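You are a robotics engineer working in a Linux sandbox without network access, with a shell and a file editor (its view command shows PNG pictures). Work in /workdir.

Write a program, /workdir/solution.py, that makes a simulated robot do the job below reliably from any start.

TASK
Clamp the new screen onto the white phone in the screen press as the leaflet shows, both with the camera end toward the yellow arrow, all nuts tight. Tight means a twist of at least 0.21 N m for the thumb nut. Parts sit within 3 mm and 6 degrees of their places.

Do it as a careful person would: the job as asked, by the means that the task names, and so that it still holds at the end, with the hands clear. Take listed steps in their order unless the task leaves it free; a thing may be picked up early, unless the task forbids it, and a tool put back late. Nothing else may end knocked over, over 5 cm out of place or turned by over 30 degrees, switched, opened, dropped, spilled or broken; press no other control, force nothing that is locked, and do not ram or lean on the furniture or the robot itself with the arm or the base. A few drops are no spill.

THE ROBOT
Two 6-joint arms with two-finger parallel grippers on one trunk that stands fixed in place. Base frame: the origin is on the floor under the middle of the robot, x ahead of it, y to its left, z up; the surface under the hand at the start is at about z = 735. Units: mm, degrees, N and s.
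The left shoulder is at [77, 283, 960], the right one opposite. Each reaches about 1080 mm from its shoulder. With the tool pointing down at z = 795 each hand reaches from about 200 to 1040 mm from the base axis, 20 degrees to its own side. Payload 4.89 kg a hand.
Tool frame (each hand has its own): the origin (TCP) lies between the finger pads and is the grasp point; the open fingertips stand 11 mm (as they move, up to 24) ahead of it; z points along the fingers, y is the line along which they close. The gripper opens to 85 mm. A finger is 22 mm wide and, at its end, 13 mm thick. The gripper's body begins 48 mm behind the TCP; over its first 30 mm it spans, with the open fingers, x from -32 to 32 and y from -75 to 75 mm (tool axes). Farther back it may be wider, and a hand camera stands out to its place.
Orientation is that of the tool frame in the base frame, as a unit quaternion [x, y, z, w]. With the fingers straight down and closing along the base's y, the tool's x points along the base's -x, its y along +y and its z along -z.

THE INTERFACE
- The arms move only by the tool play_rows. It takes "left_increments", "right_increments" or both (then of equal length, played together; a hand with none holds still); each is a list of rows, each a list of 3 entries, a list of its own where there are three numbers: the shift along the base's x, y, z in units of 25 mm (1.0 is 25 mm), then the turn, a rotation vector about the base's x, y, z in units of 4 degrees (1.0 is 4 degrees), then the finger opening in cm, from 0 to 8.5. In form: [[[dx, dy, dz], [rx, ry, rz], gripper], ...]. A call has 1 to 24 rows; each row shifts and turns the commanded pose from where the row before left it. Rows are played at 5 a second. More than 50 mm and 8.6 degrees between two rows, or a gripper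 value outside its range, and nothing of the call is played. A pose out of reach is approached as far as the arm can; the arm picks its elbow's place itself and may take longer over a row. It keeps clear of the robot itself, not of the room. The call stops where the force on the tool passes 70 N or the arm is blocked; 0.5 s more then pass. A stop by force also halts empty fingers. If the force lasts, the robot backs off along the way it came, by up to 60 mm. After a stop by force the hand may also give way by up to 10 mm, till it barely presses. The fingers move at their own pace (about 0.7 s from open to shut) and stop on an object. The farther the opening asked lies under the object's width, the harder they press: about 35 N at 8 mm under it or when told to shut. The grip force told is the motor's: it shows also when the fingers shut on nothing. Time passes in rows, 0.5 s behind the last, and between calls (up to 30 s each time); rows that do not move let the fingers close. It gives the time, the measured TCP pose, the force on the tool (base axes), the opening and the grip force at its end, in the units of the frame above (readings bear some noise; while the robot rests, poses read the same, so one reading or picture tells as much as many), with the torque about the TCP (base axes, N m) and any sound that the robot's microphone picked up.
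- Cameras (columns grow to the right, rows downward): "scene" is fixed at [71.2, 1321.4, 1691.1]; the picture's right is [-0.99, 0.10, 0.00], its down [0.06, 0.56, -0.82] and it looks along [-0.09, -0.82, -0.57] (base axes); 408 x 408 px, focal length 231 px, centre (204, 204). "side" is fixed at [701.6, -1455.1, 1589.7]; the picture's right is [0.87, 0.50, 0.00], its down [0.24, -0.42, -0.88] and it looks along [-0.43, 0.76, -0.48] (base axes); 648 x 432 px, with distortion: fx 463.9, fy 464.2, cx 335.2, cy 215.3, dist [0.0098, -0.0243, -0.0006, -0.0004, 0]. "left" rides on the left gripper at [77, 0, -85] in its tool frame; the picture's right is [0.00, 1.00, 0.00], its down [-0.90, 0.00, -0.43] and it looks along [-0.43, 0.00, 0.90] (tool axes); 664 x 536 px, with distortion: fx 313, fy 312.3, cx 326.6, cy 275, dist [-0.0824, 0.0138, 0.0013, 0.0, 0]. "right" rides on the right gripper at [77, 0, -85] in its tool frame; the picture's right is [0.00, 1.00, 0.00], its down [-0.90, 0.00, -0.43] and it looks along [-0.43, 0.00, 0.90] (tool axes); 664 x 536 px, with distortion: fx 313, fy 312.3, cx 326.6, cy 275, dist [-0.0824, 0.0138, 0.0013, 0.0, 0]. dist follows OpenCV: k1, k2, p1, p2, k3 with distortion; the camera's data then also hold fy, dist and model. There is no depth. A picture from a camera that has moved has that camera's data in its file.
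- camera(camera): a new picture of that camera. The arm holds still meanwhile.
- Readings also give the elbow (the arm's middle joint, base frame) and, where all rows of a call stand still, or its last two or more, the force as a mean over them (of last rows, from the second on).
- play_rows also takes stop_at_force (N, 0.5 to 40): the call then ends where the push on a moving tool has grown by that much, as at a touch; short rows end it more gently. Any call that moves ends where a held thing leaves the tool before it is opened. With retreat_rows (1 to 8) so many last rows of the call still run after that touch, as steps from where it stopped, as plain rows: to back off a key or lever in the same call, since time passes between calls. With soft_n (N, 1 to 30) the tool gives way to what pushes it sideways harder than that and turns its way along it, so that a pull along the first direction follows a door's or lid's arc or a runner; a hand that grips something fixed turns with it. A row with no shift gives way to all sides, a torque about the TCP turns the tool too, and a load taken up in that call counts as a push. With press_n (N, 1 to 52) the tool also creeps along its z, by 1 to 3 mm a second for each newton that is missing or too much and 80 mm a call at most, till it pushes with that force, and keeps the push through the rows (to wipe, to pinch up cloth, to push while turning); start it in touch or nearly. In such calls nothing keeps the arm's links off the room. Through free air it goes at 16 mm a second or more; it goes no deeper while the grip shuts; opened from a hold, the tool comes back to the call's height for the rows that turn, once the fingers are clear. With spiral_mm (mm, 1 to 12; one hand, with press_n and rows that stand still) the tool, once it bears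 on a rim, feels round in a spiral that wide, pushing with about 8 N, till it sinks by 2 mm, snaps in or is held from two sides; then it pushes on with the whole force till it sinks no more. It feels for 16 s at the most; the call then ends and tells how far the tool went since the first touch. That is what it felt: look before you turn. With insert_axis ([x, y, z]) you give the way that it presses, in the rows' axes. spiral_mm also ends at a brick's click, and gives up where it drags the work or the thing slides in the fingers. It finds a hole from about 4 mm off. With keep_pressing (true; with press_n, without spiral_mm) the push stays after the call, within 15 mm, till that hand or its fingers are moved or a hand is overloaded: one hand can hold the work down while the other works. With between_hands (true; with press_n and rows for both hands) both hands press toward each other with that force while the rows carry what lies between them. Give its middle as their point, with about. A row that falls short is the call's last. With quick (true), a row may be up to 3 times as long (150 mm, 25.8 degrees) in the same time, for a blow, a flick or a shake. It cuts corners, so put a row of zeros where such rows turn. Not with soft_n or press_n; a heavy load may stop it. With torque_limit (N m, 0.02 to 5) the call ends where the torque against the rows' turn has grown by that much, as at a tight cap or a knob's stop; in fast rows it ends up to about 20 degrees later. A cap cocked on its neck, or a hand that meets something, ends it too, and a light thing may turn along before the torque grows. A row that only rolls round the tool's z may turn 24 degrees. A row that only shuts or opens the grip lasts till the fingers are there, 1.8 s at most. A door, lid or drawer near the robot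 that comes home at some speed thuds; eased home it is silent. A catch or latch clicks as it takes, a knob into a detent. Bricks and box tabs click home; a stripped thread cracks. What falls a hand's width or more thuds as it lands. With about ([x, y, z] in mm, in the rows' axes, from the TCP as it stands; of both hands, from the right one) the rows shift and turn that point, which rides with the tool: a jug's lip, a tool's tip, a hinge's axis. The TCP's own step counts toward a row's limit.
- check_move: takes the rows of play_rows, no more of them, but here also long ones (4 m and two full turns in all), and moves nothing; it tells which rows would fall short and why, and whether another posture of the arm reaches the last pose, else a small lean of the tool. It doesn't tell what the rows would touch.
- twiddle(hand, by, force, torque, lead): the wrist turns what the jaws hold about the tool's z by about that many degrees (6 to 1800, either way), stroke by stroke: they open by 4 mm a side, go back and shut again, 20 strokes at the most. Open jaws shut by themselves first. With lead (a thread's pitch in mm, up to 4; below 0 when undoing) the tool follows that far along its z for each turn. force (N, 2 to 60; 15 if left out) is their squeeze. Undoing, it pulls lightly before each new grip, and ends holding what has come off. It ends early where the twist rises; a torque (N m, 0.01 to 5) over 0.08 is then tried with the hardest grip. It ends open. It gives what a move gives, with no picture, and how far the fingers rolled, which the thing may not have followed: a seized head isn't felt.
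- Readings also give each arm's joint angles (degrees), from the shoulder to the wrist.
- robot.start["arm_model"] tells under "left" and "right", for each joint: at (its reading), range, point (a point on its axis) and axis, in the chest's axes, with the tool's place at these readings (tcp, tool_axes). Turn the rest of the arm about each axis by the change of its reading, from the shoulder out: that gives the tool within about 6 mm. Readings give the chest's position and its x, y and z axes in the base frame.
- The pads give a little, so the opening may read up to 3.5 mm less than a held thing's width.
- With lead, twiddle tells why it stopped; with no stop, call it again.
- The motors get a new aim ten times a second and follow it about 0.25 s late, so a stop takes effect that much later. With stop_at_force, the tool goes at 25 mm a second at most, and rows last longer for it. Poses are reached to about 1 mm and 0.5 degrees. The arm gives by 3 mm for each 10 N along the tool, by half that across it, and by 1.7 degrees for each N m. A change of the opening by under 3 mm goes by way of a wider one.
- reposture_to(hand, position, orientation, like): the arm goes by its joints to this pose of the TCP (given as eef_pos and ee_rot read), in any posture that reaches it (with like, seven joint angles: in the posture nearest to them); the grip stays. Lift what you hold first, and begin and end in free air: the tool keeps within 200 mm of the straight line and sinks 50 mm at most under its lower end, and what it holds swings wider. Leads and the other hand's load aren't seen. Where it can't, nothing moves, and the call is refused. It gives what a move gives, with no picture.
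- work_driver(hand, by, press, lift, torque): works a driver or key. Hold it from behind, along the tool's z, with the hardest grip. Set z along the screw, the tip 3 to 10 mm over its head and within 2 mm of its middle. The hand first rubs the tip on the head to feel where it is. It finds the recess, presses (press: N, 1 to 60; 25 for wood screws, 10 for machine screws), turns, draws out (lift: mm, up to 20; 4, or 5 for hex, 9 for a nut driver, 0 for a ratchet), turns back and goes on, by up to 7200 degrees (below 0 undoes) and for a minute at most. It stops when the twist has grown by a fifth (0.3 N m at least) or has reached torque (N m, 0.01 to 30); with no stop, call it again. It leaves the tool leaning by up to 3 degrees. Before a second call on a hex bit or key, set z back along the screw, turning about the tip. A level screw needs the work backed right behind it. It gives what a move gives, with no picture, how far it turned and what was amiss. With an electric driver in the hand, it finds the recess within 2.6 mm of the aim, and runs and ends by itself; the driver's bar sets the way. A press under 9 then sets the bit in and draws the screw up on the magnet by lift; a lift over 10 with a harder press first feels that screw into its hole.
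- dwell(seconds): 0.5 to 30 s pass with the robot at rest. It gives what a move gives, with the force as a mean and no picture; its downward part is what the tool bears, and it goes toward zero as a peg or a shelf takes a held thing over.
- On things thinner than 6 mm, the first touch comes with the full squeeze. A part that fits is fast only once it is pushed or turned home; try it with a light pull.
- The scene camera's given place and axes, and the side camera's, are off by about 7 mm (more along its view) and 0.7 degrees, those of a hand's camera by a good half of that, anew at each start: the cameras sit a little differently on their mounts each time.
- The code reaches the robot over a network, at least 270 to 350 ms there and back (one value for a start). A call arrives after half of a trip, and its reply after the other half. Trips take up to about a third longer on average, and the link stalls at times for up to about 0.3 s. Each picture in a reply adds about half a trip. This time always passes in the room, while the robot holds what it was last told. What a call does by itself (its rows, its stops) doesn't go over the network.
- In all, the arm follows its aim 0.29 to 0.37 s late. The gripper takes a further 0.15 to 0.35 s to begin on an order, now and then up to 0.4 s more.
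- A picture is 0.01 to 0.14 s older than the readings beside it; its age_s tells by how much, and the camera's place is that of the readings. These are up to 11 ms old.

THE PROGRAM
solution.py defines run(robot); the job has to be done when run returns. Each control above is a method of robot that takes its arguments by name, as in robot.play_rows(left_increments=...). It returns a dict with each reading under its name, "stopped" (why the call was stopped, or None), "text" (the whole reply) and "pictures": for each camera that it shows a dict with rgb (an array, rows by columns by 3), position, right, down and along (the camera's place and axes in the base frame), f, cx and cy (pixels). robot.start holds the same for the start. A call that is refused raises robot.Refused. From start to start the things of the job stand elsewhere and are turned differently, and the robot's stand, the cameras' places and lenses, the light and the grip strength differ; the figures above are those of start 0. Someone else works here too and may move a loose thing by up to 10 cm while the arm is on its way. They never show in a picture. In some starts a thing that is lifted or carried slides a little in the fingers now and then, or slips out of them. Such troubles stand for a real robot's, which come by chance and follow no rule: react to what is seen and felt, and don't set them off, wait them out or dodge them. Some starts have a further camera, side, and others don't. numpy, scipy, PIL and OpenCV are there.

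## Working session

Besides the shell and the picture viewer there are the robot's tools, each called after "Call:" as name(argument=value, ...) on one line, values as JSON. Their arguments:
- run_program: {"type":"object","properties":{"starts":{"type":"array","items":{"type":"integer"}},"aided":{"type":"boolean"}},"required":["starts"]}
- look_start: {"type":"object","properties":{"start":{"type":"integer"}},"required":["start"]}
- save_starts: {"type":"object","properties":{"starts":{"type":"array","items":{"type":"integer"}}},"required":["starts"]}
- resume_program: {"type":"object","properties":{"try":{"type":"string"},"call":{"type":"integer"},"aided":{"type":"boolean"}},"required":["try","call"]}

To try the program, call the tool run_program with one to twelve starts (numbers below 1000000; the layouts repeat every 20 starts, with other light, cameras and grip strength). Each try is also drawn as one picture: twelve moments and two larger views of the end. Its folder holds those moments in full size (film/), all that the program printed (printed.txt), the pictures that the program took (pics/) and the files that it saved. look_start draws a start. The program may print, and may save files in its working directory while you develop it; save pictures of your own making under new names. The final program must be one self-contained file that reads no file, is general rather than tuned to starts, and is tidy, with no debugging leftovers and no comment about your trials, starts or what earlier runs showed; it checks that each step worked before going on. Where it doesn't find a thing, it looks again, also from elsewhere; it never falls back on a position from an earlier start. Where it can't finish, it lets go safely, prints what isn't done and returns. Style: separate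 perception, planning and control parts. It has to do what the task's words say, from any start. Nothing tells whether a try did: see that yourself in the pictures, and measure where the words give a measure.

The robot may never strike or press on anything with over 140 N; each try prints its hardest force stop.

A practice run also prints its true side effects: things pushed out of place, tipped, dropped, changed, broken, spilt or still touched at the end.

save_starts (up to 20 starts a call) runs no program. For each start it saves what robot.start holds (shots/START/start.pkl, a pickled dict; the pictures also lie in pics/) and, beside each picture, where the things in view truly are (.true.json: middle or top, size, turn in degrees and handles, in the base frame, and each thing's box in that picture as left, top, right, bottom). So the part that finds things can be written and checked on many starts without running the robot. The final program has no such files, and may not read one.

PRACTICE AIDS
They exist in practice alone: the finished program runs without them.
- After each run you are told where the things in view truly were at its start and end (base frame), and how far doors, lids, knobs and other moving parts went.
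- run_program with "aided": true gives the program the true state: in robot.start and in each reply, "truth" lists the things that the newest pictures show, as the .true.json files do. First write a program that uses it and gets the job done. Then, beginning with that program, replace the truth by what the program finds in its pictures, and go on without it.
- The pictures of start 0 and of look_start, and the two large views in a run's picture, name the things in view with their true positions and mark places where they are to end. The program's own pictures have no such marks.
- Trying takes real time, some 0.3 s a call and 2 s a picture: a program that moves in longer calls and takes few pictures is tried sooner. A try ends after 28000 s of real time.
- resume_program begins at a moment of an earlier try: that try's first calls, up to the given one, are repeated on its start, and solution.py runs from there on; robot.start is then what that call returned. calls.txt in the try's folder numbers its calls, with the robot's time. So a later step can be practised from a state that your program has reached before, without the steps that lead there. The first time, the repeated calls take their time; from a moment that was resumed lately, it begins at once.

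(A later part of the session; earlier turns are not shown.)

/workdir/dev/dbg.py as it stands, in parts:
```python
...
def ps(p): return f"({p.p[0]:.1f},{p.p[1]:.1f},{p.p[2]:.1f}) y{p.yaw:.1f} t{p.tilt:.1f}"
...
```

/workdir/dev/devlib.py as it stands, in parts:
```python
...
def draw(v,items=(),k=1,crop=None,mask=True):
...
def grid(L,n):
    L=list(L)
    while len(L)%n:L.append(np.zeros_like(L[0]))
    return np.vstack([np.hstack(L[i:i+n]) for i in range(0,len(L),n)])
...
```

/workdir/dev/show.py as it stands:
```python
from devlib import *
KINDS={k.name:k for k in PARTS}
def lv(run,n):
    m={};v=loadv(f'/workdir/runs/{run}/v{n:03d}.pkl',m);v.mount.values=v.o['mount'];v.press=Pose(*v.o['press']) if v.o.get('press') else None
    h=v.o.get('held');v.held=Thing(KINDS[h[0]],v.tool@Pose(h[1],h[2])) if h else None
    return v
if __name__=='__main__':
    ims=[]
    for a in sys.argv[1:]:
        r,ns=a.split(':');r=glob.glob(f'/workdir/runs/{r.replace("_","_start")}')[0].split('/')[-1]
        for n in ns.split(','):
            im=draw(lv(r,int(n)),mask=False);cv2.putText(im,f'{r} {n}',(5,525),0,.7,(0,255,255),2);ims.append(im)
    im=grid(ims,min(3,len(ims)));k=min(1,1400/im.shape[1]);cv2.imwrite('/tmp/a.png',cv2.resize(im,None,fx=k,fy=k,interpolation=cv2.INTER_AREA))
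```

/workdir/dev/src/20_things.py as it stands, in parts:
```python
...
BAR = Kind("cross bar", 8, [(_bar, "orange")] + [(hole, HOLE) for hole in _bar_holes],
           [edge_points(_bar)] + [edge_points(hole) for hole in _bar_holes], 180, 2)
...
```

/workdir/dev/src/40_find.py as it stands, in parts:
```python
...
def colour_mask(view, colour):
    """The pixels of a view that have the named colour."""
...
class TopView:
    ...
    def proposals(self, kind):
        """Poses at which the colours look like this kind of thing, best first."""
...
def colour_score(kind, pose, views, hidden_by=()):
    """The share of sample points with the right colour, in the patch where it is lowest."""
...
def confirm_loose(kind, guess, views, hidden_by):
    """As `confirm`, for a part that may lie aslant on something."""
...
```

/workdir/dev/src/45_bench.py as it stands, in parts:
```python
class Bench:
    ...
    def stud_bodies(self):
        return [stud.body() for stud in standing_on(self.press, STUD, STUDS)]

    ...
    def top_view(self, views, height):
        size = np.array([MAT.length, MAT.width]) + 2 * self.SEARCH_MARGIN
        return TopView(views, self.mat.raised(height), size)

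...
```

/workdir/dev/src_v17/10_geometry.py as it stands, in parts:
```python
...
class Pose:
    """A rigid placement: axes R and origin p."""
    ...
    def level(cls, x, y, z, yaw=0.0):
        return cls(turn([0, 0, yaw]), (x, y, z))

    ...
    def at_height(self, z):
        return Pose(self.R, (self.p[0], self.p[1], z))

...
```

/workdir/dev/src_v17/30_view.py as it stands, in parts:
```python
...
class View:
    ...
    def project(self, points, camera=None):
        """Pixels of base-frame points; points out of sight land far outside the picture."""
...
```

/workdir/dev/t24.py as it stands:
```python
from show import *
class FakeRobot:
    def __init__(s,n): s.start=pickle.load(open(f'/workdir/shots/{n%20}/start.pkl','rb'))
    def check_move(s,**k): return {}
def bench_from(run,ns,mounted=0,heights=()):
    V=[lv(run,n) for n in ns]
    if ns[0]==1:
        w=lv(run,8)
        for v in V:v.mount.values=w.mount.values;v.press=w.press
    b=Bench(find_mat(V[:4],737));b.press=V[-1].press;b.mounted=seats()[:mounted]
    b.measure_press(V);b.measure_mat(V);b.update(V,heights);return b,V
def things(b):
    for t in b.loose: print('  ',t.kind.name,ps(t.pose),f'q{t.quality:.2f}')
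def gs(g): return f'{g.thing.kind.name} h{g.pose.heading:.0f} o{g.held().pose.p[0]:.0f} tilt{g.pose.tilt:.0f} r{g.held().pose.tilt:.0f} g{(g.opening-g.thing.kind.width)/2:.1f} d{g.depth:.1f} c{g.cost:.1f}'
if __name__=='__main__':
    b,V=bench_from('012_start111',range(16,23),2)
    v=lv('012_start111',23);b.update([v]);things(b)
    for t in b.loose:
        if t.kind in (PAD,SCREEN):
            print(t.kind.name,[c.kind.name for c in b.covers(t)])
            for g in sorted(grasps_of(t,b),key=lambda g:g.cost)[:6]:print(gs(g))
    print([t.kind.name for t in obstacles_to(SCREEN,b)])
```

```bash
cd /workdir/dev; awk '/== fit_part cross bar/{n++} n==1' ../runs/018_start146/log.txt | cut -c1-200 | grep -v "^      " | head -12; python show.py 018_146:48,49,53 018_129:22,24,25; grep -n "SETBACK\|survey" ../runs/018_start129/log.txt | cut -c1-120 | head -5
```

```text
== fit_part cross bar #138 t=247.9
  survey right pic35 press (368.3,-75.1,750.3) y2.9 t0.0 mount [-5.02 -4.52 -3.59 -0.36  0.07 -0.11] unexpl 0
  hover pic36 cross bar (322.4,73.2,744.3) y1.6 t1.7 h2 tilt0 Grasp c0.6
    glance pic36 n=10
  Grasp cross bar (322.3,73.0,744.3) y1.5 t1.7 q1.00 h2 [ 0.    0.   16.81] tilt0 open32 depth7.5 cost0.6
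  [down dz=[ 0.71 -0.26 -0.23]] #167 t=304.0 (321.6,72.7,761.3) y-178.6 t0.2 F[0.8 0.7 0.4] w=31.6 g=0.1  
!! SETBACK #169 pic36 q[1.0, 1.0, 1.0, 0.95] the fingers did not close on the cross bar
  [TAKE STOCK] #169 t=308.3 (321.6,72.7,761.4) y-178.6 t0.2 F[-0.1 -0.4  0.2] w=31.6 g=0.0  
  survey right pic43 press (368.3,-75.1,750.3) y2.9 t0.0 mount [-5.02 -4.52 -3.59 -0.36  0.07 -0.11] unexpl 2517
  hover pic44 cross bar (291.4,119.5,744.3) y0.2 t1.5 h0 tilt0 Grasp c0.6
    glance pic44 n=9
  Grasp cross bar (291.6,119.5,744.3) y0.2 t1.5 q0.99 h0 [ 0.    0.   16.81] tilt0 open32 depth7.5 cost0.6
2:  survey left pic7 press (377.0,49.8,751.0) y-0.0 t0.0 mount [ 0.52  1.61 -5.18  0.11  0.1   0.08] unexpl 0
40:!! SETBACK #110 pic19 q[0.87, 1.0, 0.99, 0.92] the screen slipped out of the fingers
42:  survey left pic26 press (377.1,49.7,751.0) y-0.0 t0.0 mount [ 0.52  1.61 -5.18  0.11  0.1   0.08] unexpl 0
45:  survey left pic33 press (377.0,49.9,751.0) y-0.1 t0.0 mount [ 0.52  1.61 -5.18  0.11  0.1   0.08] unexpl 0
55:  survey left pic42 press (376.9,49.9,751.0) y-0.1 t0.0 mount [ 0.52  1.61 -5.18  0.11  0.1   0.08] unexpl 0
```

View /tmp/a.png

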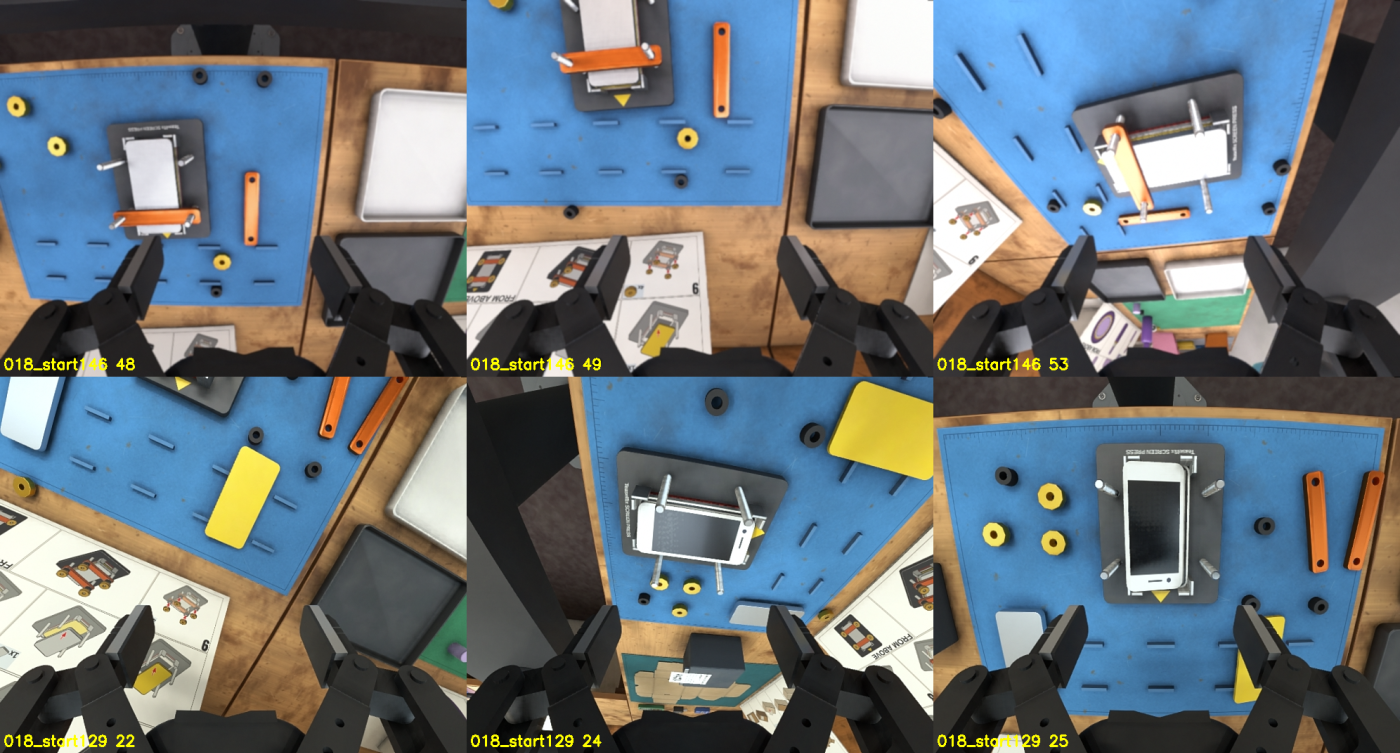

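```bash
cd /workdir/dev; cat > t41.py <<'E'
from t24 import *
b,V=bench_from('018_start146',range(47,54),6);things(b)
tv=b.top_view(V,10.)
for g in itertools.islice(tv.proposals(BAR),5):
    g=g.at_height(b.level+8);s=confirm_loose(BAR,g,V,b.stud_bodies());print(ps(g),ps(s.pose),s.quality,colour_score(BAR,s.pose,V))
p=Pose.level(409,54,744.4,1)
s=confirm_loose(BAR,p,V,b.stud_bodies());print(ps(s.pose),s.quality,colour_score(BAR,s.pose,V))
ims=[]
for v in V:
    c=v.project(p.p[None])[0].astype(int).clip(70,466)
    m=np.dstack([colour_mask(v,'orange')*255]*3).astype(np.uint8)
    ims.append(np.vstack([draw(v,mask=False)[c[1]-70:c[1]+70,c[0]-70:c[0]+70],m[c[1]-70:c[1]+70,c[0]-70:c[0]+70]]))
cv2.imwrite('/tmp/a.png',cv2.resize(grid(ims,7),None,fx=1.4,fy=1.4))
E
python t41.py; sed -n 40,60p ../runs/018_start129/log.txt | cut -c1-330
```

```text
   thumb nut (492.7,10.8,750.3) yaw 0.5 tilt 1.2 q0.94
   thumb nut (314.6,-220.2,750.3) yaw -7.8 tilt 2.2 q0.94
   thumb nut (258.9,-271.5,750.3) yaw 2.3 tilt 2.1 q0.90
   buffer (230.5,64.9,748.7) yaw 0.2 tilt 0.9 q0.86
   buffer (227.5,-17.4,748.5) yaw 0.2 tilt 1.1 q0.86
   thumb nut (339.0,-339.7,750.3) yaw -7.1 tilt 1.6 q0.85
   buffer (600.1,-167.8,747.4) yaw 0.2 tilt 6.0 q0.82
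   buffer (552.3,0.8,748.3) yaw 0.1 tilt 1.9 q0.81
(235.8,-371.8,744.3) yaw 40.0 tilt 0.0 (236.4,-370.3,744.2) yaw 37.2 tilt 0.8 0.20050125313283207 0.6666666666666666
(615.8,-329.5,744.3) yaw 20.0 tilt 0.0 (621.5,-332.0,742.0) yaw 11.6 tilt 9.0 0.27247191011235955 0.7421383647798742
(615.4,66.5,744.3) yaw 130.0 tilt 0.0 (610.0,64.8,748.5) yaw 127.1 tilt 2.1 0.22857142857142856 0.7465437788018433
(615.7,-303.5,744.3) yaw 135.0 tilt 0.0 (617.2,-303.2,750.8) yaw 137.5 tilt 13.8 0.25255102040816324 0.7721518987341772
(281.3,172.2,744.3) yaw 45.0 tilt 0.0 (280.9,177.4,739.1) yaw 43.9 tilt 4.3 0.3281634961024274 0.5954198473282443
(408.8,54.0,744.1) yaw 1.0 tilt 1.4 0.7956152758132956 0.583941605839416
!! SETBACK #110 pic19 q[0.87, 1.0, 0.99, 0.92] the screen slipped out of the fingers
  [TAKE STOCK] #110 t=204.9 (376.0,49.7,797.5) y179.8 t0.4 F[-0.3  0.1  2. ] w=46.4 g=0.2 stopped in row 6 (left hand): the held thing left the tool; the commanded pose is now the measured one 
  survey left pic26 press (377.1,49.7,751.0) y-0.0 t0.0 mount [ 0.52  1.61 -5.18  0.11  0.1   0.08] unexpl 0
      pressu (534.3,-120.4,753.6) y-0.1 t0.2 q1.00; thumb  (381.6,-135.7,751.0) y14.6 t0.2 q1.00; cross  (370.6,226.7,745.0) y11.6 t0.6 q1.00; thumb  (391.9,-67.3,751.0) y12.5 t0.1 q1.00; thumb  (342.8,-66.1,751.0) y4.6 t0.8 q1.00; cross  (367.2,285.9,745.0) y175.5 t0.3 q0.99; yellow (545.0,175.9,745.9) y-179.8 t8.8 q0.97; buffe
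    off #140 [ 2.34 -2.67 -0.23] F[ 0.3 -0.1 -0.1]
  survey left pic33 press (377.0,49.9,751.0) y-0.1 t0.0 mount [ 0.52  1.61 -5.18  0.11  0.1   0.08] unexpl 0
      pressu (534.1,-120.4,753.7) y-0.2 t0.2 q1.00; thumb  (381.4,-135.5,751.0) y14.7 t0.2 q1.00; cross  (370.5,226.8,745.0) y11.5 t0.6 q1.00; thumb  (391.8,-67.1,751.0) y12.5 t0.1 q1.00; cross  (367.1,286.1,745.0) y175.5 t0.3 q0.99; yellow (544.9,175.9,745.9) y-179.7 t8.8 q0.99; thumb  (342.8,-65.9,751.0) y4.6 t0.8 q0.98; buffe
  hover pic34 pressure plate (534.1,-120.4,753.7) y-0.2 t0.2 h-0 tilt0 Grasp c0.5
    glance pic34 n=11
  Grasp pressure plate (534.1,-120.2,753.6) y-0.2 t0.2 q1.00 h-0 [0.   0.   9.96] tilt0 open70 depth9.5 cost0.5
  [down dz=[-0.22 -0.54  0.29]] #162 t=323.6 (534.3,-120.7,763.3) y179.7 t0.0 F[-0.6 -1.5  0. ] w=69.9 g=0.0  
  [picked] #164 t=327.2 (535.1,-120.1,773.5) y-179.8 t0.0 F[-0.5  1.3 -2.3] w=58.1 g=34.8  
  [  touch4 left 10.3] #169 t=335.5 (544.8,-4.4,762.9) y-179.8 t0.0 F[ 0.3  0.  -1.6] w=58.1 g=34.6 stopped in row 3 (left hand): the force on the tool changed  
  set aside (544.6,-4.4,753.3) y0.2 t0.0
    glance pic35 n=11
  survey left pic42 press (376.9,49.9,751.0) y-0.1 t0.0 mount [ 0.52  1.61 -5.18  0.11  0.1   0.08] unexpl 0
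      thumb  (381.4,-135.6,751.0) y14.8 t0.2 q1.00; thumb  (342.6,-65.9,751.0) y4.6 t0.8 q1.00; cross  (367.0,286.0,745.0) y175.6 t0.3 q0.99; yellow (544.8,175.9,745.9) y-179.8 t8.8 q0.99; cross  (370.5,226.8,745.0) y11.6 t0.6 q0.99; thumb  (391.7,-67.2,751.0) y12.5 t0.1 q0.99; buffer (465.5,157.2,749.0) y0.1 t0.3 q0.97; buffer 
  hover pic43 yellow pad (544.8,175.9,745.9) y-179.8 t8.8 h0 tilt0 Grasp c4.4
    glance pic43 n=12
  Grasp yellow pad (544.6,175.7,745.9) y-179.7 t8.8 q0.99 h0 [-0.    0.38 10.9 ] tilt0 open70 depth4.1 cost4.3
    settle n=4 [-0.19 -0.63  0.04]
```

View /tmp/a.png

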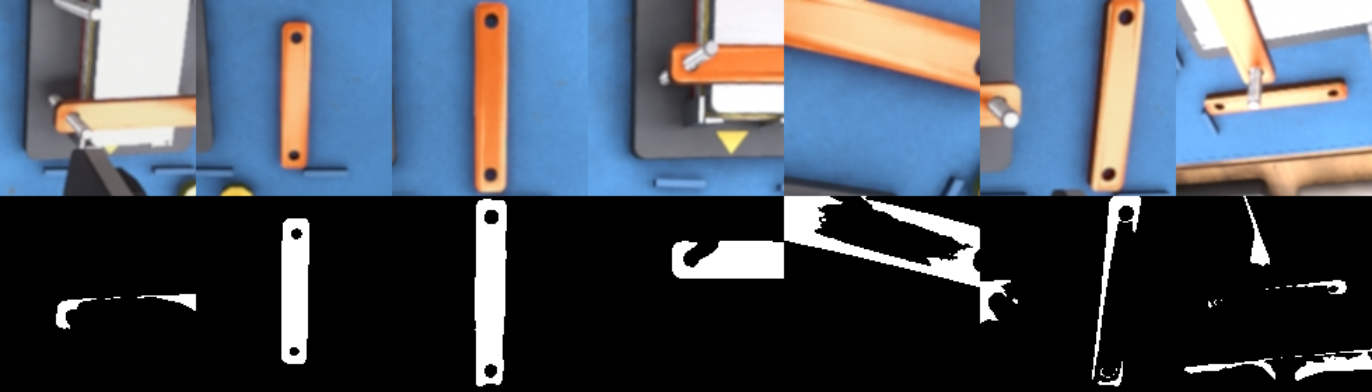

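```bash
cd /workdir/runs; sed -n 30,41p 018_start129/log.txt | cut -c1-260; echo; grep -v "^      [a-z]" 018_start133/log.txt | sed -n 1,52p | cut -c1-250
```

```text
  [picked] #87 t=165.1 (545.1,-4.4,775.6) y135.0 t0.3 F[ 0.1 -0.3 -0.8] w=58.1 g=40.6  
  [  touch4 left 12.4] #92 t=173.6 (544.9,175.7,766.4) y-179.9 t0.3 F[ 1.1 -0.1  1.7] w=58.1 g=40.0 stopped in row 3 (left hand): the force on the tool changed  
  set aside (545.1,175.6,750.4) y-179.9 t0.3
    glance pic17 n=13
  hover pic18 screen (554.9,49.8,745.8) y0.1 t0.4 h0 tilt0 Grasp c0.0
    glance pic18 n=13
  Grasp screen (554.8,49.8,745.8) y-0.0 t0.4 q1.00 h-0 [ 0.    0.   15.96] tilt0 open70 depth3.5 cost0.0
  [down dz=[ 0.17 -0.21 -0.37]] #104 t=194.7 (554.6,49.6,762.1) y179.8 t0.2 F[ 0.5 -0.7  0.2] w=70.1 g=0.0  
  [picked] #106 t=198.5 (553.8,50.3,772.3) y179.8 t0.3 F[ 0.4 -0.8  0.7] w=58.1 g=32.9  
  aim pic19 held [-0.61  0.01 15.73] d[0.17 0.01 0.7 ][-1.    0.03  0.21] q[0.99, 0.92] dpress [-0.18  0.09  0.  ]
!! SETBACK #110 pic19 q[0.87, 1.0, 0.99, 0.92] the screen slipped out of the fingers
  [TAKE STOCK] #110 t=204.9 (376.0,49.7,797.5) y179.8 t0.4 F[-0.3  0.1  2. ] w=46.4 g=0.2 stopped in row 6 (left hand): the held thing left the tool; the commanded pose is now the measured one 

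== fit_part red bed #2 t=0.0
  survey right pic7 press (389.3,-41.2,750.3) y-1.4 t0.0 mount [ 3.77 -1.63  4.42 -0.42 -0.31  0.31] unexpl 0
  hover pic8 red bed (501.4,155.7,745.4) y29.5 t9.2 h30 tilt9 Grasp c8.6
    glance pic8 n=15
  Grasp red bed (501.3,155.5,745.4) y29.7 t9.2 q1.00 h30 [12.    0.   16.95] tilt9 open66 depth2.5 cost7.7
    settle n=4 [-0.15  0.04  0.44]
  [  touch4 left 1.9] #37 t=72.7 (511.0,164.1,760.6) y-150.3 t8.7 F[ 0.5 -0.9  0.4] w=66.3 g=0.1 stopped in row 2 (right hand): the force on the tool changed 
  [down dz=[-1.03 -0.04  0.48]] #38 t=74.1 (511.3,164.2,761.7) y-150.4 t9.3 F[-0.4 -0.3 -0.6] w=66.2 g=0.1  
  [picked] #40 t=77.9 (509.7,163.4,771.1) y-150.4 t9.3 F[-0.1  0.6 -0.5] w=58.3 g=18.8  
!! SETBACK #42 pic8 q[0.99, 1.0, 1.0, 0.96] the red bed slipped out of the fingers
  [TAKE STOCK] #42 t=81.2 (436.5,25.1,852.1) y-171.7 t3.1 F[ 0.9 -0.3  0.2] w=49.3 g=0.0 stopped in row 10 (right hand): the held thing left the tool; the commanded pose is now the measured one 
    off #54 [ 0.09 -3.49 -1.06] F[-0.1  0.5  0.2]
  survey right pic15 press (389.2,-41.2,750.3) y-1.4 t0.0 mount [ 3.77 -1.63  4.42 -0.42 -0.31  0.31] unexpl 0
  hover pic16 red bed (484.3,110.5,746.0) y20.3 t4.3 h20 tilt4 Grasp c3.0
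    glance pic16 n=15
  Grasp red bed (484.4,110.8,746.0) y20.3 t4.3 q0.99 h20 [-20.     0.    14.96] tilt4 open70 depth4.5 cost3.0
  [down dz=[-0.46  0.26 -0.17]] #75 t=157.0 (465.0,103.8,759.6) y-159.6 t4.5 F[-0.5 -0.7 -0.6] w=70.6 g=0.1  
  [picked] #77 t=161.3 (464.2,102.9,769.7) y-159.6 t4.4 F[ 0.3  0.4 -0.9] w=57.7 g=23.7  
    off #79 [ 2.8   1.   -2.32] F[ 0.1  0.7 -0.2]
  [  touch4 left 21.6] #81 t=172.3 (424.5,-264.6,790.3) y180.0 t0.4 F[-0.1  0.6  1. ] w=57.7 g=23.3 stopped in row 2 (right hand): the force on the tool changed 
  set aside (443.9,-264.7,774.8) y-0.0 t0.4
    glance pic17 n=15
  hover pic18 red bed (444.2,-265.2,741.7) y177.0 t0.4 h-3 tilt0 Grasp c12.3
    glance pic18 n=15
  Grasp red bed (444.1,-265.0,741.7) y177.0 t0.4 q1.00 h-3 [12.    0.   14.96] tilt0 open63 depth4.5 cost12.3
  [  touch5 left 20.3] #92 t=211.8 (456.6,-265.4,787.5) y176.8 t0.3 F[0.1 0.7 1.3] w=63.2 g=0.5 stopped in row 3 (right hand): the force on the tool changed 
!! SETBACK #92 pic18 q[1.0, 0.98, 1.0, 0.87] the hand met something on its way down to the red bed
  [TAKE STOCK] #92 t=211.8 (456.6,-265.4,787.5) y176.8 t0.3 F[0.1 0.7 1.3] w=63.2 g=0.5 stopped in row 3 (right hand): the force on the tool changed 
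  survey right pic25 press (389.3,-41.1,750.3) y-1.4 t0.0 mount [ 3.77 -1.63  4.42 -0.42 -0.31  0.31] unexpl 0
  hover pic26 pressure plate (571.6,-242.7,753.1) y153.1 t0.8 h-27 tilt0 Grasp c0.5
    glance pic26 n=15
  Grasp pressure plate (571.9,-242.4,753.1) y152.9 t0.8 q1.00 h-27 [0.   0.   9.96] tilt0 open70 depth9.5 cost0.5
  [down dz=[0.86 1.07 0.05]] #125 t=292.8 (571.6,-241.1,763.0) y152.9 t0.0 F[ 0.7  0.1 -0.2] w=70.1 g=0.1  
  [picked] #127 t=296.4 (572.4,-242.6,772.2) y153.3 t0.0 F[ 0.  -0.7 -2.9] w=58.1 g=21.2  
  [  touch4 left 4.2] #132 t=308.4 (459.8,122.9,756.6) y-104.7 t0.1 F[-0.3 -0.1 -1.7] w=58.1 g=20.3 stopped in row 3 (right hand): the force on the tool changed 
    off #134 [-0.5  -4.    0.74] F[ 0.  -0.1 -0.2]
  set aside (460.0,123.9,746.5) y-104.7 t0.1
    glance pic27 n=15
  hover pic28 thumb nut (370.8,-230.1,750.3) y10.4 t1.1 h-26 tilt0 Grasp c0.4
    glance pic28 n=15
  Grasp thumb nut (370.8,-230.0,750.3) y10.9 t1.1 q0.98 h-25 [ 0.    0.   10.45] tilt0 open38 depth13.5 cost0.4
  [down dz=[0.13 0.36 0.12]] #145 t=347.5 (370.8,-229.6,760.6) y155.2 t0.3 F[ 0.   1.2 -0.1] w=38.9 g=0.2  
  [picked] #147 t=351.3 (370.4,-230.5,771.0) y154.7 t0.3 F[-0.9 -0.7 -0.8] w=26.7 g=19.6  
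  [  touch4 left 4.0] #152 t=362.9 (391.3,-146.2,760.8) y-179.9 t0.1 F[ 0.2 -0.1 -0.1] w=26.7 g=19.2 stopped in row 3 (right hand): the force on the tool changed 
    off #154 [ 2.6  -0.7  -2.76] F[-0.2  0.3  0.2]
  set aside (391.4,-146.2,750.3) y36.1 t0.1
    glance pic29 n=15
  hover pic30 red bed (443.9,-264.7,741.5) y176.9 t0.4 h87 tilt0 Push c7.4
    glance pic30 n=15
  Push red bed (444.5,-265.5,741.5) y177.1 t0.3 q1.00 h87 [-38.95   2.     0.  ] tilt0 open0 depth4.0 cost7.5
  [down dz=[-0.44  0.13 -0.16]] #165 t=397.8 (524.3,-269.1,761.7) y-92.8 t0.4 F[ 0.3 -0.2 -0.7] w=0.0 g=18.9  
  [  touch12 left 4.2] #168 t=404.1 (491.5,-268.0,765.8) y-92.8 t0.2 F[-2.6  0.   4. ] w=0.0 g=13.8 stopped in row 2 (right hand): the force on the tool changed 
```

```bash
cd /workdir/runs; for d in 017_*; do n=$(ls $d/v*.pkl | tail -1); echo "$d ${n##*/}"; grep -h "^TRUTH" $d/log.txt 2>/dev/null | cut -c1-150 | awk '!s[$3$4$5$6$7$8]++'; done
```

```text
017_start0 v122.pkl
TRUTH 15 red rubber bed [-0. -0.  3.] yaw 180 tilt 0 [751.0, 756.0] | seen: [] True
TRUTH 23 white phone body [38.  6. 21.] yaw 25 tilt 12 [754.0, 788.0] | seen: [([37.0, 5.0, 24.0], 12, np.float64(0.96))] False
TRUTH 45 white phone body [ 1. -0.  9.] yaw 0 tilt 0 [756.0, 762.0] | seen: [([169.0, -39.0, -5.0], 0, np.float64(1.0))] False
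TRUTH 53 new screen [ 92. -11.  13.] yaw 4 tilt 23 [736.0, 791.0] | seen: [([92.0, -10.0, 12.0], 21, np.float64(0.65))] False
TRUTH 66 yellow rubber pad [ 79. -60.   3.] yaw 30 tilt 0 [751.0, 756.0] | seen: [([79.0, -61.0, 5.0], 0, np.float64(0.91))] False
TRUTH 79 pressure plate [  41. -104.   -0.] yaw -4 tilt 170 [737.0, 764.0] | seen: [([41.0, -103.0, 4.0], 9, np.float64(0.95))] False
TRUTH 107 rubber buffer [ 55. -50.  10.] yaw -84 tilt 90 [747.0, 772.0] | seen: [([-16.0, -199.0, -2.0], 1, np.float64(0.94)), ([238.0, 77.0, -2.0], 1
TRUTH 119 thumb nut [ -3. -15.  36.] yaw 25 tilt 0 [779.0, 793.0] | seen: [([-106.0, -173.0, 0.0], 1, np.float64(1.0)), ([56.0, -167.0, 0.0], 1, np.fl
017_start1 v069.pkl
TRUTH 15 red rubber bed [32. 18. 19.] yaw 166 tilt 34 [750.0, 790.0] | seen: [([31.0, 16.0, 21.0], 33, np.float64(0.96))] False
TRUTH 36 red rubber bed [20. 19. 19.] yaw 167 tilt 36 [750.0, 789.0] | seen: [([13.0, 19.0, 21.0], 35, np.float64(0.93))] False
TRUTH 47 red rubber bed [24. 17. 19.] yaw 166 tilt 36 [750.0, 789.0] | seen: [([24.0, 16.0, 20.0], 36, np.float64(0.98))] False
TRUTH 69 red rubber bed [17. 22. 19.] yaw 168 tilt 36 [750.0, 789.0] | seen: [([11.0, 20.0, 20.0], 37, np.float64(0.89))] False
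017_start10 v121.pkl
TRUTH 15 red rubber bed [-33.  70.  10.] yaw 12 tilt 52 [736.0, 785.0] | seen: [] False
017_start11 v168.pkl
TRUTH 15 red rubber bed [ 2. 44. 65.] yaw 0 tilt 0 [812.0, 817.0] | seen: [([1.0, 45.0, 66.0], 0, np.float64(0.98))] False
TRUTH 27 white phone body [107.  25.  12.] yaw -21 tilt 20 [736.0, 789.0] | seen: [([107.0, 25.0, 14.0], 20, np.float64(0.82))] False
TRUTH 55 new screen [52. -9. 22.] yaw -3 tilt 19 [762.0, 782.0] | seen: [([52.0, -9.0, 22.0], 18, np.float64(0.92))] False
TRUTH 69 yellow rubber pad [33. 12. 24.] yaw 180 tilt 7 [764.0, 783.0] | seen: [([33.0, 12.0, 25.0], 7, np.float64(0.98))] False
TRUTH 82 pressure plate [ 18. -82.   1.] yaw -180 tilt 18 [737.0, 765.0] | seen: [([18.0, -83.0, 4.0], 18, np.float64(1.0))] False
TRUTH 93 pressure plate [ 121. -109.   -2.] yaw 166 tilt 6 [737.0, 759.0] | seen: [([121.0, -109.0, 1.0], 6, np.float64(1.0))] False
TRUTH 105 cross bar [62. 68. 20.] yaw -11 tilt 90 [735.0, 804.0] | seen: [([27.0, 179.0, -6.0], 1, np.float64(0.98))] False
TRUTH 122 cross bar [37.  0. 33.] yaw 90 tilt 0 [779.0, 787.0] | seen: [] False
TRUTH 136 cross bar [62. 69. 20.] yaw -11 tilt 90 [735.0, 804.0] | seen: [] False
TRUTH 150 cross bar [61. 68. 20.] yaw -11 tilt 90 [735.0, 804.0] | seen: [] False
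TRUTH 164 cross bar [36.  0. 33.] yaw 90 tilt 0 [779.0, 787.0] | seen: [] False
017_start13 v004.pkl
TRUTH 27 red rubber bed [27. 69.  9.] yaw 8 tilt 48 [736.0, 783.0] | seen: [] False
TRUTH 44 red rubber bed [ -4. 105.  -3.] yaw 51 tilt 8 [737.0, 759.0] | seen: [([-4.0, 105.0, -2.0], 7, np.float64(0.91))] False
TRUTH 56 white phone body [ 31. 107. -11.] yaw -176 tilt 180 [737.0, 743.0] | seen: [] False
017_start19 v004.pkl
017_start3 v224.pkl
TRUTH 15 red rubber bed [14. 30. 40.] yaw -140 tilt 70 [749.0, 832.0] | seen: [] False
017_start4 v177.pkl
TRUTH 15 red rubber bed [ 95. 134.  -8.] yaw 10 tilt 8 [737.0, 750.0] | seen: [([96.0, 134.0, -5.0], 8, np.float64(0.99))] False
TRUTH 27 white phone body [68. 20. 26.] yaw 14 tilt 36 [735.0, 819.0] | seen: [] False
017_start5 v214.pkl
TRUTH 15 red rubber bed [32. 27. 41.] yaw 40 tilt 59 [749.0, 835.0] | seen: [] False
017_start6 v062.pkl
TRUTH 15 red rubber bed [36. 45. 63.] yaw 176 tilt 0 [812.0, 817.0] | seen: [([35.0, 44.0, 66.0], 0, np.float64(0.99))] False
TRUTH 28 white phone body [ 99. -22.  13.] yaw -5 tilt 23 [736.0, 791.0] | seen: [([100.0, -22.0, 16.0], 22, np.float64(0.96))] False
TRUTH 40 new screen [-18. 121.  -7.] yaw 19 tilt 7 [737.0, 751.0] | seen: [([-18.0, 120.0, -7.0], 7, np.float64(1.0))] False
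TRUTH 48 new screen [-19. 125.  -7.] yaw 19 tilt 7 [737.0, 751.0] | seen: [([-19.0, 124.0, -6.0], 8, np.float64(1.0))] False
TRUTH 64 new screen [-15. 119.  -8.] yaw 14 tilt 7 [737.0, 750.0] | seen: [([-15.0, 119.0, -7.0], 7, np.float64(1.0))] False
017_start7 v153.pkl
TRUTH 15 red rubber bed [85. 87.  2.] yaw 0 tilt 1 [750.0, 756.0] | seen: [([85.0, 86.0, 4.0], 1, np.float64(0.96))] False
TRUTH 34 white phone body [36. 15. 21.] yaw -11 tilt 30 [755.0, 790.0] | seen: [([36.0, 13.0, 24.0], 29, np.float64(0.93))] False
TRUTH 64 new screen [131.   1.  -4.] yaw -2 tilt 6 [739.0, 755.0] | seen: [([131.0, 1.0, -4.0], 6, np.float64(0.97))] False
TRUTH 77 yellow rubber pad [44. 61. 27.] yaw -55 tilt 68 [744.0, 812.0] | seen: [] False
017_start9 v142.pkl
TRUTH 15 red rubber bed [118. 115.   1.] yaw 0 tilt 1 [749.0, 756.0] | seen: [([118.0, 115.0, 4.0], 1, np.float64(0.99))] False
TRUTH 27 white phone body [104.  57.   1.] yaw -9 tilt 7 [742.0, 763.0] | seen: [([104.0, 58.0, 4.0], 6, np.float64(0.96))] False
TRUTH 41 new screen [113.  -1.   7.] yaw -1 tilt 20 [737.0, 780.0] | seen: [([113.0, -1.0, 8.0], 19, np.float64(0.91))] False
TRUTH 54 yellow rubber pad [61. 70.  1.] yaw 153 tilt 15 [736.0, 768.0] | seen: [([61.0, 71.0, 4.0], 14, np.float64(0.96))] False
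TRUTH 68 pressure plate [25. 13. 26.] yaw 178 tilt 177 [769.0, 786.0] | seen: [([25.0, 13.0, 31.0], 3, np.float64(0.99))] False
TRUTH 80 cross bar [19. 47. 20.] yaw -77 tilt 33 [736.0, 806.0] | seen: [([-10.0, 236.0, -6.0], 0, np.float64(0.94))] False
TRUTH 92 cross bar [ 9. 72. 18.] yaw -69 tilt 17 [748.0, 790.0] | seen: [([122.0, -39.0, -6.0], 0, np.float64(0.98))] False
TRUTH 111 cross bar [35.  1. 32.] yaw 90 tilt 0 [779.0, 787.0] | seen: [([3.0, 84.0, 7.0], 2, np.float64(0.84))] False
TRUTH 111 cross bar [ 3. 84.  3.] yaw -65 tilt 2 [749.0, 760.0] | seen: [([3.0, 84.0, 7.0], 2, np.float64(0.84))] False
TRUTH 120 cross bar [37. -1. 54.] yaw 92 tilt 16 [788.0, 822.0] | seen: [([122.0, 42.0, -6.0], 0, np.float64(1.0))] False
TRUTH 131 rubber buffer [ 5. 90. -5.] yaw -18 tilt 90 [733.0, 758.0] | seen: [([-57.0, -167.0, -2.0], 1, np.float64(0.93)), ([88.0, 107.0, -2.0], 0, n
TRUTH 139 thumb nut [45. 16. 67.] yaw -53 tilt 15 [808.0, 829.0] | seen: [([5.0, -185.0, -0.0], 1, np.float64(0.99)), ([-34.0, -116.0, -0.0], 1, np.fl
```

```bash
cd /workdir/runs; for d in 017_start{0,1,3,4,5,6,7,9,10,11}; do echo "$d: $(for f in $d/v*.pkl; do [ -s $f ] && echo -n "${f:${#d}+2:3} "; done | sed 's/\b0*//g')"; done | cut -c1-330; grep -l "slipped out" */log.txt
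```

```text
017_start0: 1 2 3 4 5 6 8 10 13 14 16 18 21 22 24 26 28 29 30 32 33 37 38 41 42 43 44 46 48 51 52 54 58 59 61 62 64 65 67 68 71 72 76 77 78 80 85 88 89 91 92 94 96 99 102 105 106 108 110 114 116 117 118 120 122 
017_start1: 1 2 3 4 5 8 16 17 24 27 40 43 56 68 69 
017_start3: 1 2 3 4 8 11 23 32 33 41 42 51 61 73 74 77 86 95 98 101 102 103 112 116 134 138 143 144 152 153 154 162 163 186 189 192 193 197 198 206 207 220 224 
017_start4: 1 2 3 4 8 11 12 16 20 23 35 36 38 39 40 53 57 58 64 65 76 77 81 86 89 105 112 113 117 118 126 127 136 138 139 154 158 162 163 167 168 176 177 
017_start5: 1 2 3 4 8 19 23 24 32 33 36 41 42 47 51 52 70 74 75 78 83 84 87 95 96 98 100 101 104 107 112 113 123 124 131 135 138 147 149 151 152 158 163 165 167 182 187 189 191 193 194 202 206 214 
017_start6: 1 2 3 4 5 8 13 16 21 26 29 36 37 38 44 46 54 60 62 
017_start7: 1 2 3 4 5 6 8 11 12 13 14 16 19 22 24 25 27 29 30 32 33 35 36 37 40 43 45 46 48 49 51 53 54 55 57 59 61 62 63 65 69 73 75 76 82 83 85 86 91 92 95 98 99 103 104 105 106 108 110 113 114 117 120 121 123 124 126 128 129 130 135 136 137 140 141 143 144 146 147 151 152 153 
017_start9: 1 2 3 4 5 6 8 10 11 13 14 16 19 20 23 25 26 28 31 33 34 36 39 40 42 46 49 50 52 53 55 56 57 60 64 66 67 69 72 77 78 79 81 87 89 90 91 93 97 99 102 103 107 108 109 110 117 118 119 121 123 126 129 130 132 134 136 137 138 142 
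017_start10: 1 2 3 4 8 10 11 12 18 23 26 27 34 38 42 43 48 56 59 66 71 72 81 84 89 102 109 110 121 
017_start11: 1 2 3 4 11 20 24 28 34 35 39 40 43 48 51 56 57 71 78 84 86 89 94 101 102 112 118 119 132 153 160 168 
010_start78/log.txt
012_start103/log.txt
012_start106/log.txt
012_start109/log.txt
015_start7/log.txt
016_start114/log.txt
016_start126/log.txt
016_start128/log.txt
017_start0/log.txt
017_start10/log.txt
017_start11/log.txt
018_start129/log.txt
018_start133/log.txt
```

```bash
cd /workdir/runs; for f in 0{10,12,16,18}_*/log.txt; do grep -B3 -A1 "slipped out" $f | grep -v "^      [a-z]" | grep "SETBACK\|TAKE\|aim pic\|picked" | cut -c1-125 | sed "s|^|${f%/*} |"; done; grep -c "picked" 0{12,16,18}_*/log.txt | awk -F: '{s+=$2}END{print s" picks"}'
```

```text
010_start78 !! SETBACK #302 pic57 q[0.93, 0.25, 0.33, 0.37] the left arm fell short of its goal
010_start78   [TAKE STOCK] #302 t=731.5 (290.6,11.7,823.7) y116.7 t0.3 F[  2.8   2.8 -17.7] w=25.7 g=25.0  
010_start78 !! SETBACK #303 pic57 q[0.93, 0.25, 0.33, 0.37] the thumb nut slipped out of the fingers
010_start78   [TAKE STOCK] #303 t=733.7 (291.2,9.9,843.3) y116.7 t0.1 F[ 0.6  0.  -0.3] w=15.3 g=0.1 stopped in row 3 (left hand): the he
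010_start78 !! SETBACK #338 pic65 q[0.91, 0.96, 1.0, 1.0] the left arm fell short of its goal
010_start78   [TAKE STOCK] #338 t=797.2 (290.6,7.2,824.8) y148.4 t0.5 F[  2.7   1.4 -17.8] w=27.7 g=23.7  
010_start78 !! SETBACK #340 pic65 q[0.91, 0.96, 1.0, 1.0] the thumb nut slipped out of the fingers
010_start78   [TAKE STOCK] #340 t=799.9 (291.5,5.3,843.3) y148.3 t0.2 F[ 0.2  0.6 -0.7] w=17.2 g=0.0 stopped in row 1 (left hand): the he
010_start78   [picked] #375 t=868.7 (345.2,-180.9,771.3) y118.8 t0.1 F[ 0.1  1.  -0.1] w=25.9 g=25.4  
010_start78 !! SETBACK #377 pic73 q[0.2, 0.33, 0.27, 0.27] the thumb nut slipped out of the fingers
010_start78   [TAKE STOCK] #377 t=872.1 (299.4,-28.4,846.6) y114.0 t0.2 F[-0.6 -0.2 -0.1] w=17.1 g=0.1 stopped in row 10 (left hand): the
010_start78 !! SETBACK #414 pic81 q[0.96, 0.88, 1.0, 1.0] the left arm fell short of its goal
010_start78 !! SETBACK #414 pic81 q[0.96, 0.88, 1.0, 1.0] the thumb nut failed 7 times
010_start78 !! SETBACK #415 pic81 q[0.96, 0.88, 1.0, 1.0] the thumb nut slipped out of the fingers
012_start103   [picked] #177 t=332.7 (382.1,163.4,771.9) y-179.8 t0.2 F[ 0.1 -0.5 -0.6] w=20.0 g=30.5  
012_start103 !! SETBACK #179 pic31 q[0.99, 0.9, 1.0, 0.96] the cross bar slipped out of the fingers
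012_start103   [TAKE STOCK] #179 t=335.8 (370.6,112.8,851.9) y149.6 t0.4 F[ 0.3  0.4 -0.1] w=11.1 g=0.0 stopped in row 8 (left hand): the 
012_start106   [picked] #73 t=143.1 (328.7,93.9,773.1) y-149.7 t0.2 F[0.9 0.1 0.3] w=57.7 g=20.1  
012_start106 !! SETBACK #75 pic16 q[0.28, 0.25, 0.31, 0.19] the screen slipped out of the fingers
012_start106   [TAKE STOCK] #75 t=145.8 (345.7,19.9,846.9) y-161.7 t0.6 F[ 0.5  0.5 -0.7] w=46.9 g=0.0 stopped in row 7 (right hand): the 
012_start109   [picked] #134 t=251.5 (533.8,-120.0,773.5) y180.0 t0.2 F[-1.8 -0.2 -1.4] w=57.9 g=38.7  
012_start109 !! SETBACK #136 pic26 q[0.85, 1.0, 1.0, 0.98] the pressure plate slipped out of the fingers
012_start109   [TAKE STOCK] #136 t=254.7 (414.2,10.3,848.8) y179.5 t0.4 F[-0.4  0.2 -0.5] w=48.8 g=0.1 stopped in row 10 (left hand): the 
016_start114   [picked] #107 t=202.3 (504.6,-81.7,772.3) y179.5 t0.4 F[-0.1 -0.4  0.9] w=58.4 g=25.7  
016_start114 !! SETBACK #109 pic21 q[0.36, 0.29, 0.22, 0.32] the yellow pad slipped out of the fingers
016_start114   [TAKE STOCK] #109 t=206.3 (332.7,-9.8,847.2) y-177.1 t0.4 F[0.4 0.2 0.7] w=46.7 g=0.1 stopped in row 9 (right hand): the he
016_start126   [picked] #54 t=104.5 (539.8,-104.8,773.9) y174.7 t0.4 F[-0.1  0.8 -1. ] w=58.0 g=40.4  
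016_start126 !! SETBACK #56 pic12 q[0.39, 0.36, 0.15, 0.27] the phone slipped out of the fingers
016_start126   [TAKE STOCK] #56 t=108.1 (370.1,-75.9,849.5) y-177.1 t0.3 F[-0.9  1.4 -1.2] w=52.0 g=0.1 stopped in row 9 (right hand): the
016_start128   [picked] #35 t=64.5 (514.0,177.0,773.1) y-179.0 t0.3 F[ 0.3 -0.1 -0.4] w=57.8 g=38.0  ['head pan, tilt: [0.9, 54.4]']
016_start128 !! SETBACK #37 pic8 q[1.0, 0.98, 0.96, 0.13] the red bed slipped out of the fingers
016_start128   [TAKE STOCK] #37 t=67.8 (341.4,-1.8,848.6) y-176.8 t0.4 F[ 0.4  0.4 -0.2] w=48.7 g=0.1 stopped in row 10 (right hand): the 
018_start129   [picked] #106 t=198.5 (553.8,50.3,772.3) y179.8 t0.3 F[ 0.4 -0.8  0.7] w=58.1 g=32.9  
018_start129   aim pic19 held [-0.61  0.01 15.73] d[0.17 0.01 0.7 ][-1.    0.03  0.21] q[0.99, 0.92] dpress [-0.18  0.09  0.  ]
018_start129 !! SETBACK #110 pic19 q[0.87, 1.0, 0.99, 0.92] the screen slipped out of the fingers
018_start129   [TAKE STOCK] #110 t=204.9 (376.0,49.7,797.5) y179.8 t0.4 F[-0.3  0.1  2. ] w=46.4 g=0.2 stopped in row 6 (left hand): the h
018_start133   [picked] #40 t=77.9 (509.7,163.4,771.1) y-150.4 t9.3 F[-0.1  0.6 -0.5] w=58.3 g=18.8  
018_start133 !! SETBACK #42 pic8 q[0.99, 1.0, 1.0, 0.96] the red bed slipped out of the fingers
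018_start133   [TAKE STOCK] #42 t=81.2 (436.5,25.1,852.1) y-171.7 t3.1 F[ 0.9 -0.3  0.2] w=49.3 g=0.0 stopped in row 10 (right hand): the 
018_start133   [picked] #311 t=716.3 (396.4,-262.6,766.6) y176.9 t0.3 F[ 0.8  0.1 -0.4] w=58.0 g=19.6  
018_start133 !! SETBACK #313 pic49 q[1.0, 1.0, 1.0, 0.98] the red bed slipped out of the fingers
018_start133   [TAKE STOCK] #313 t=719.7 (391.0,-97.9,845.1) y178.2 t0.5 F[-0.4 -1.9 -0.6] w=49.0 g=0.1 stopped in row 10 (right hand): th
492 picks
```

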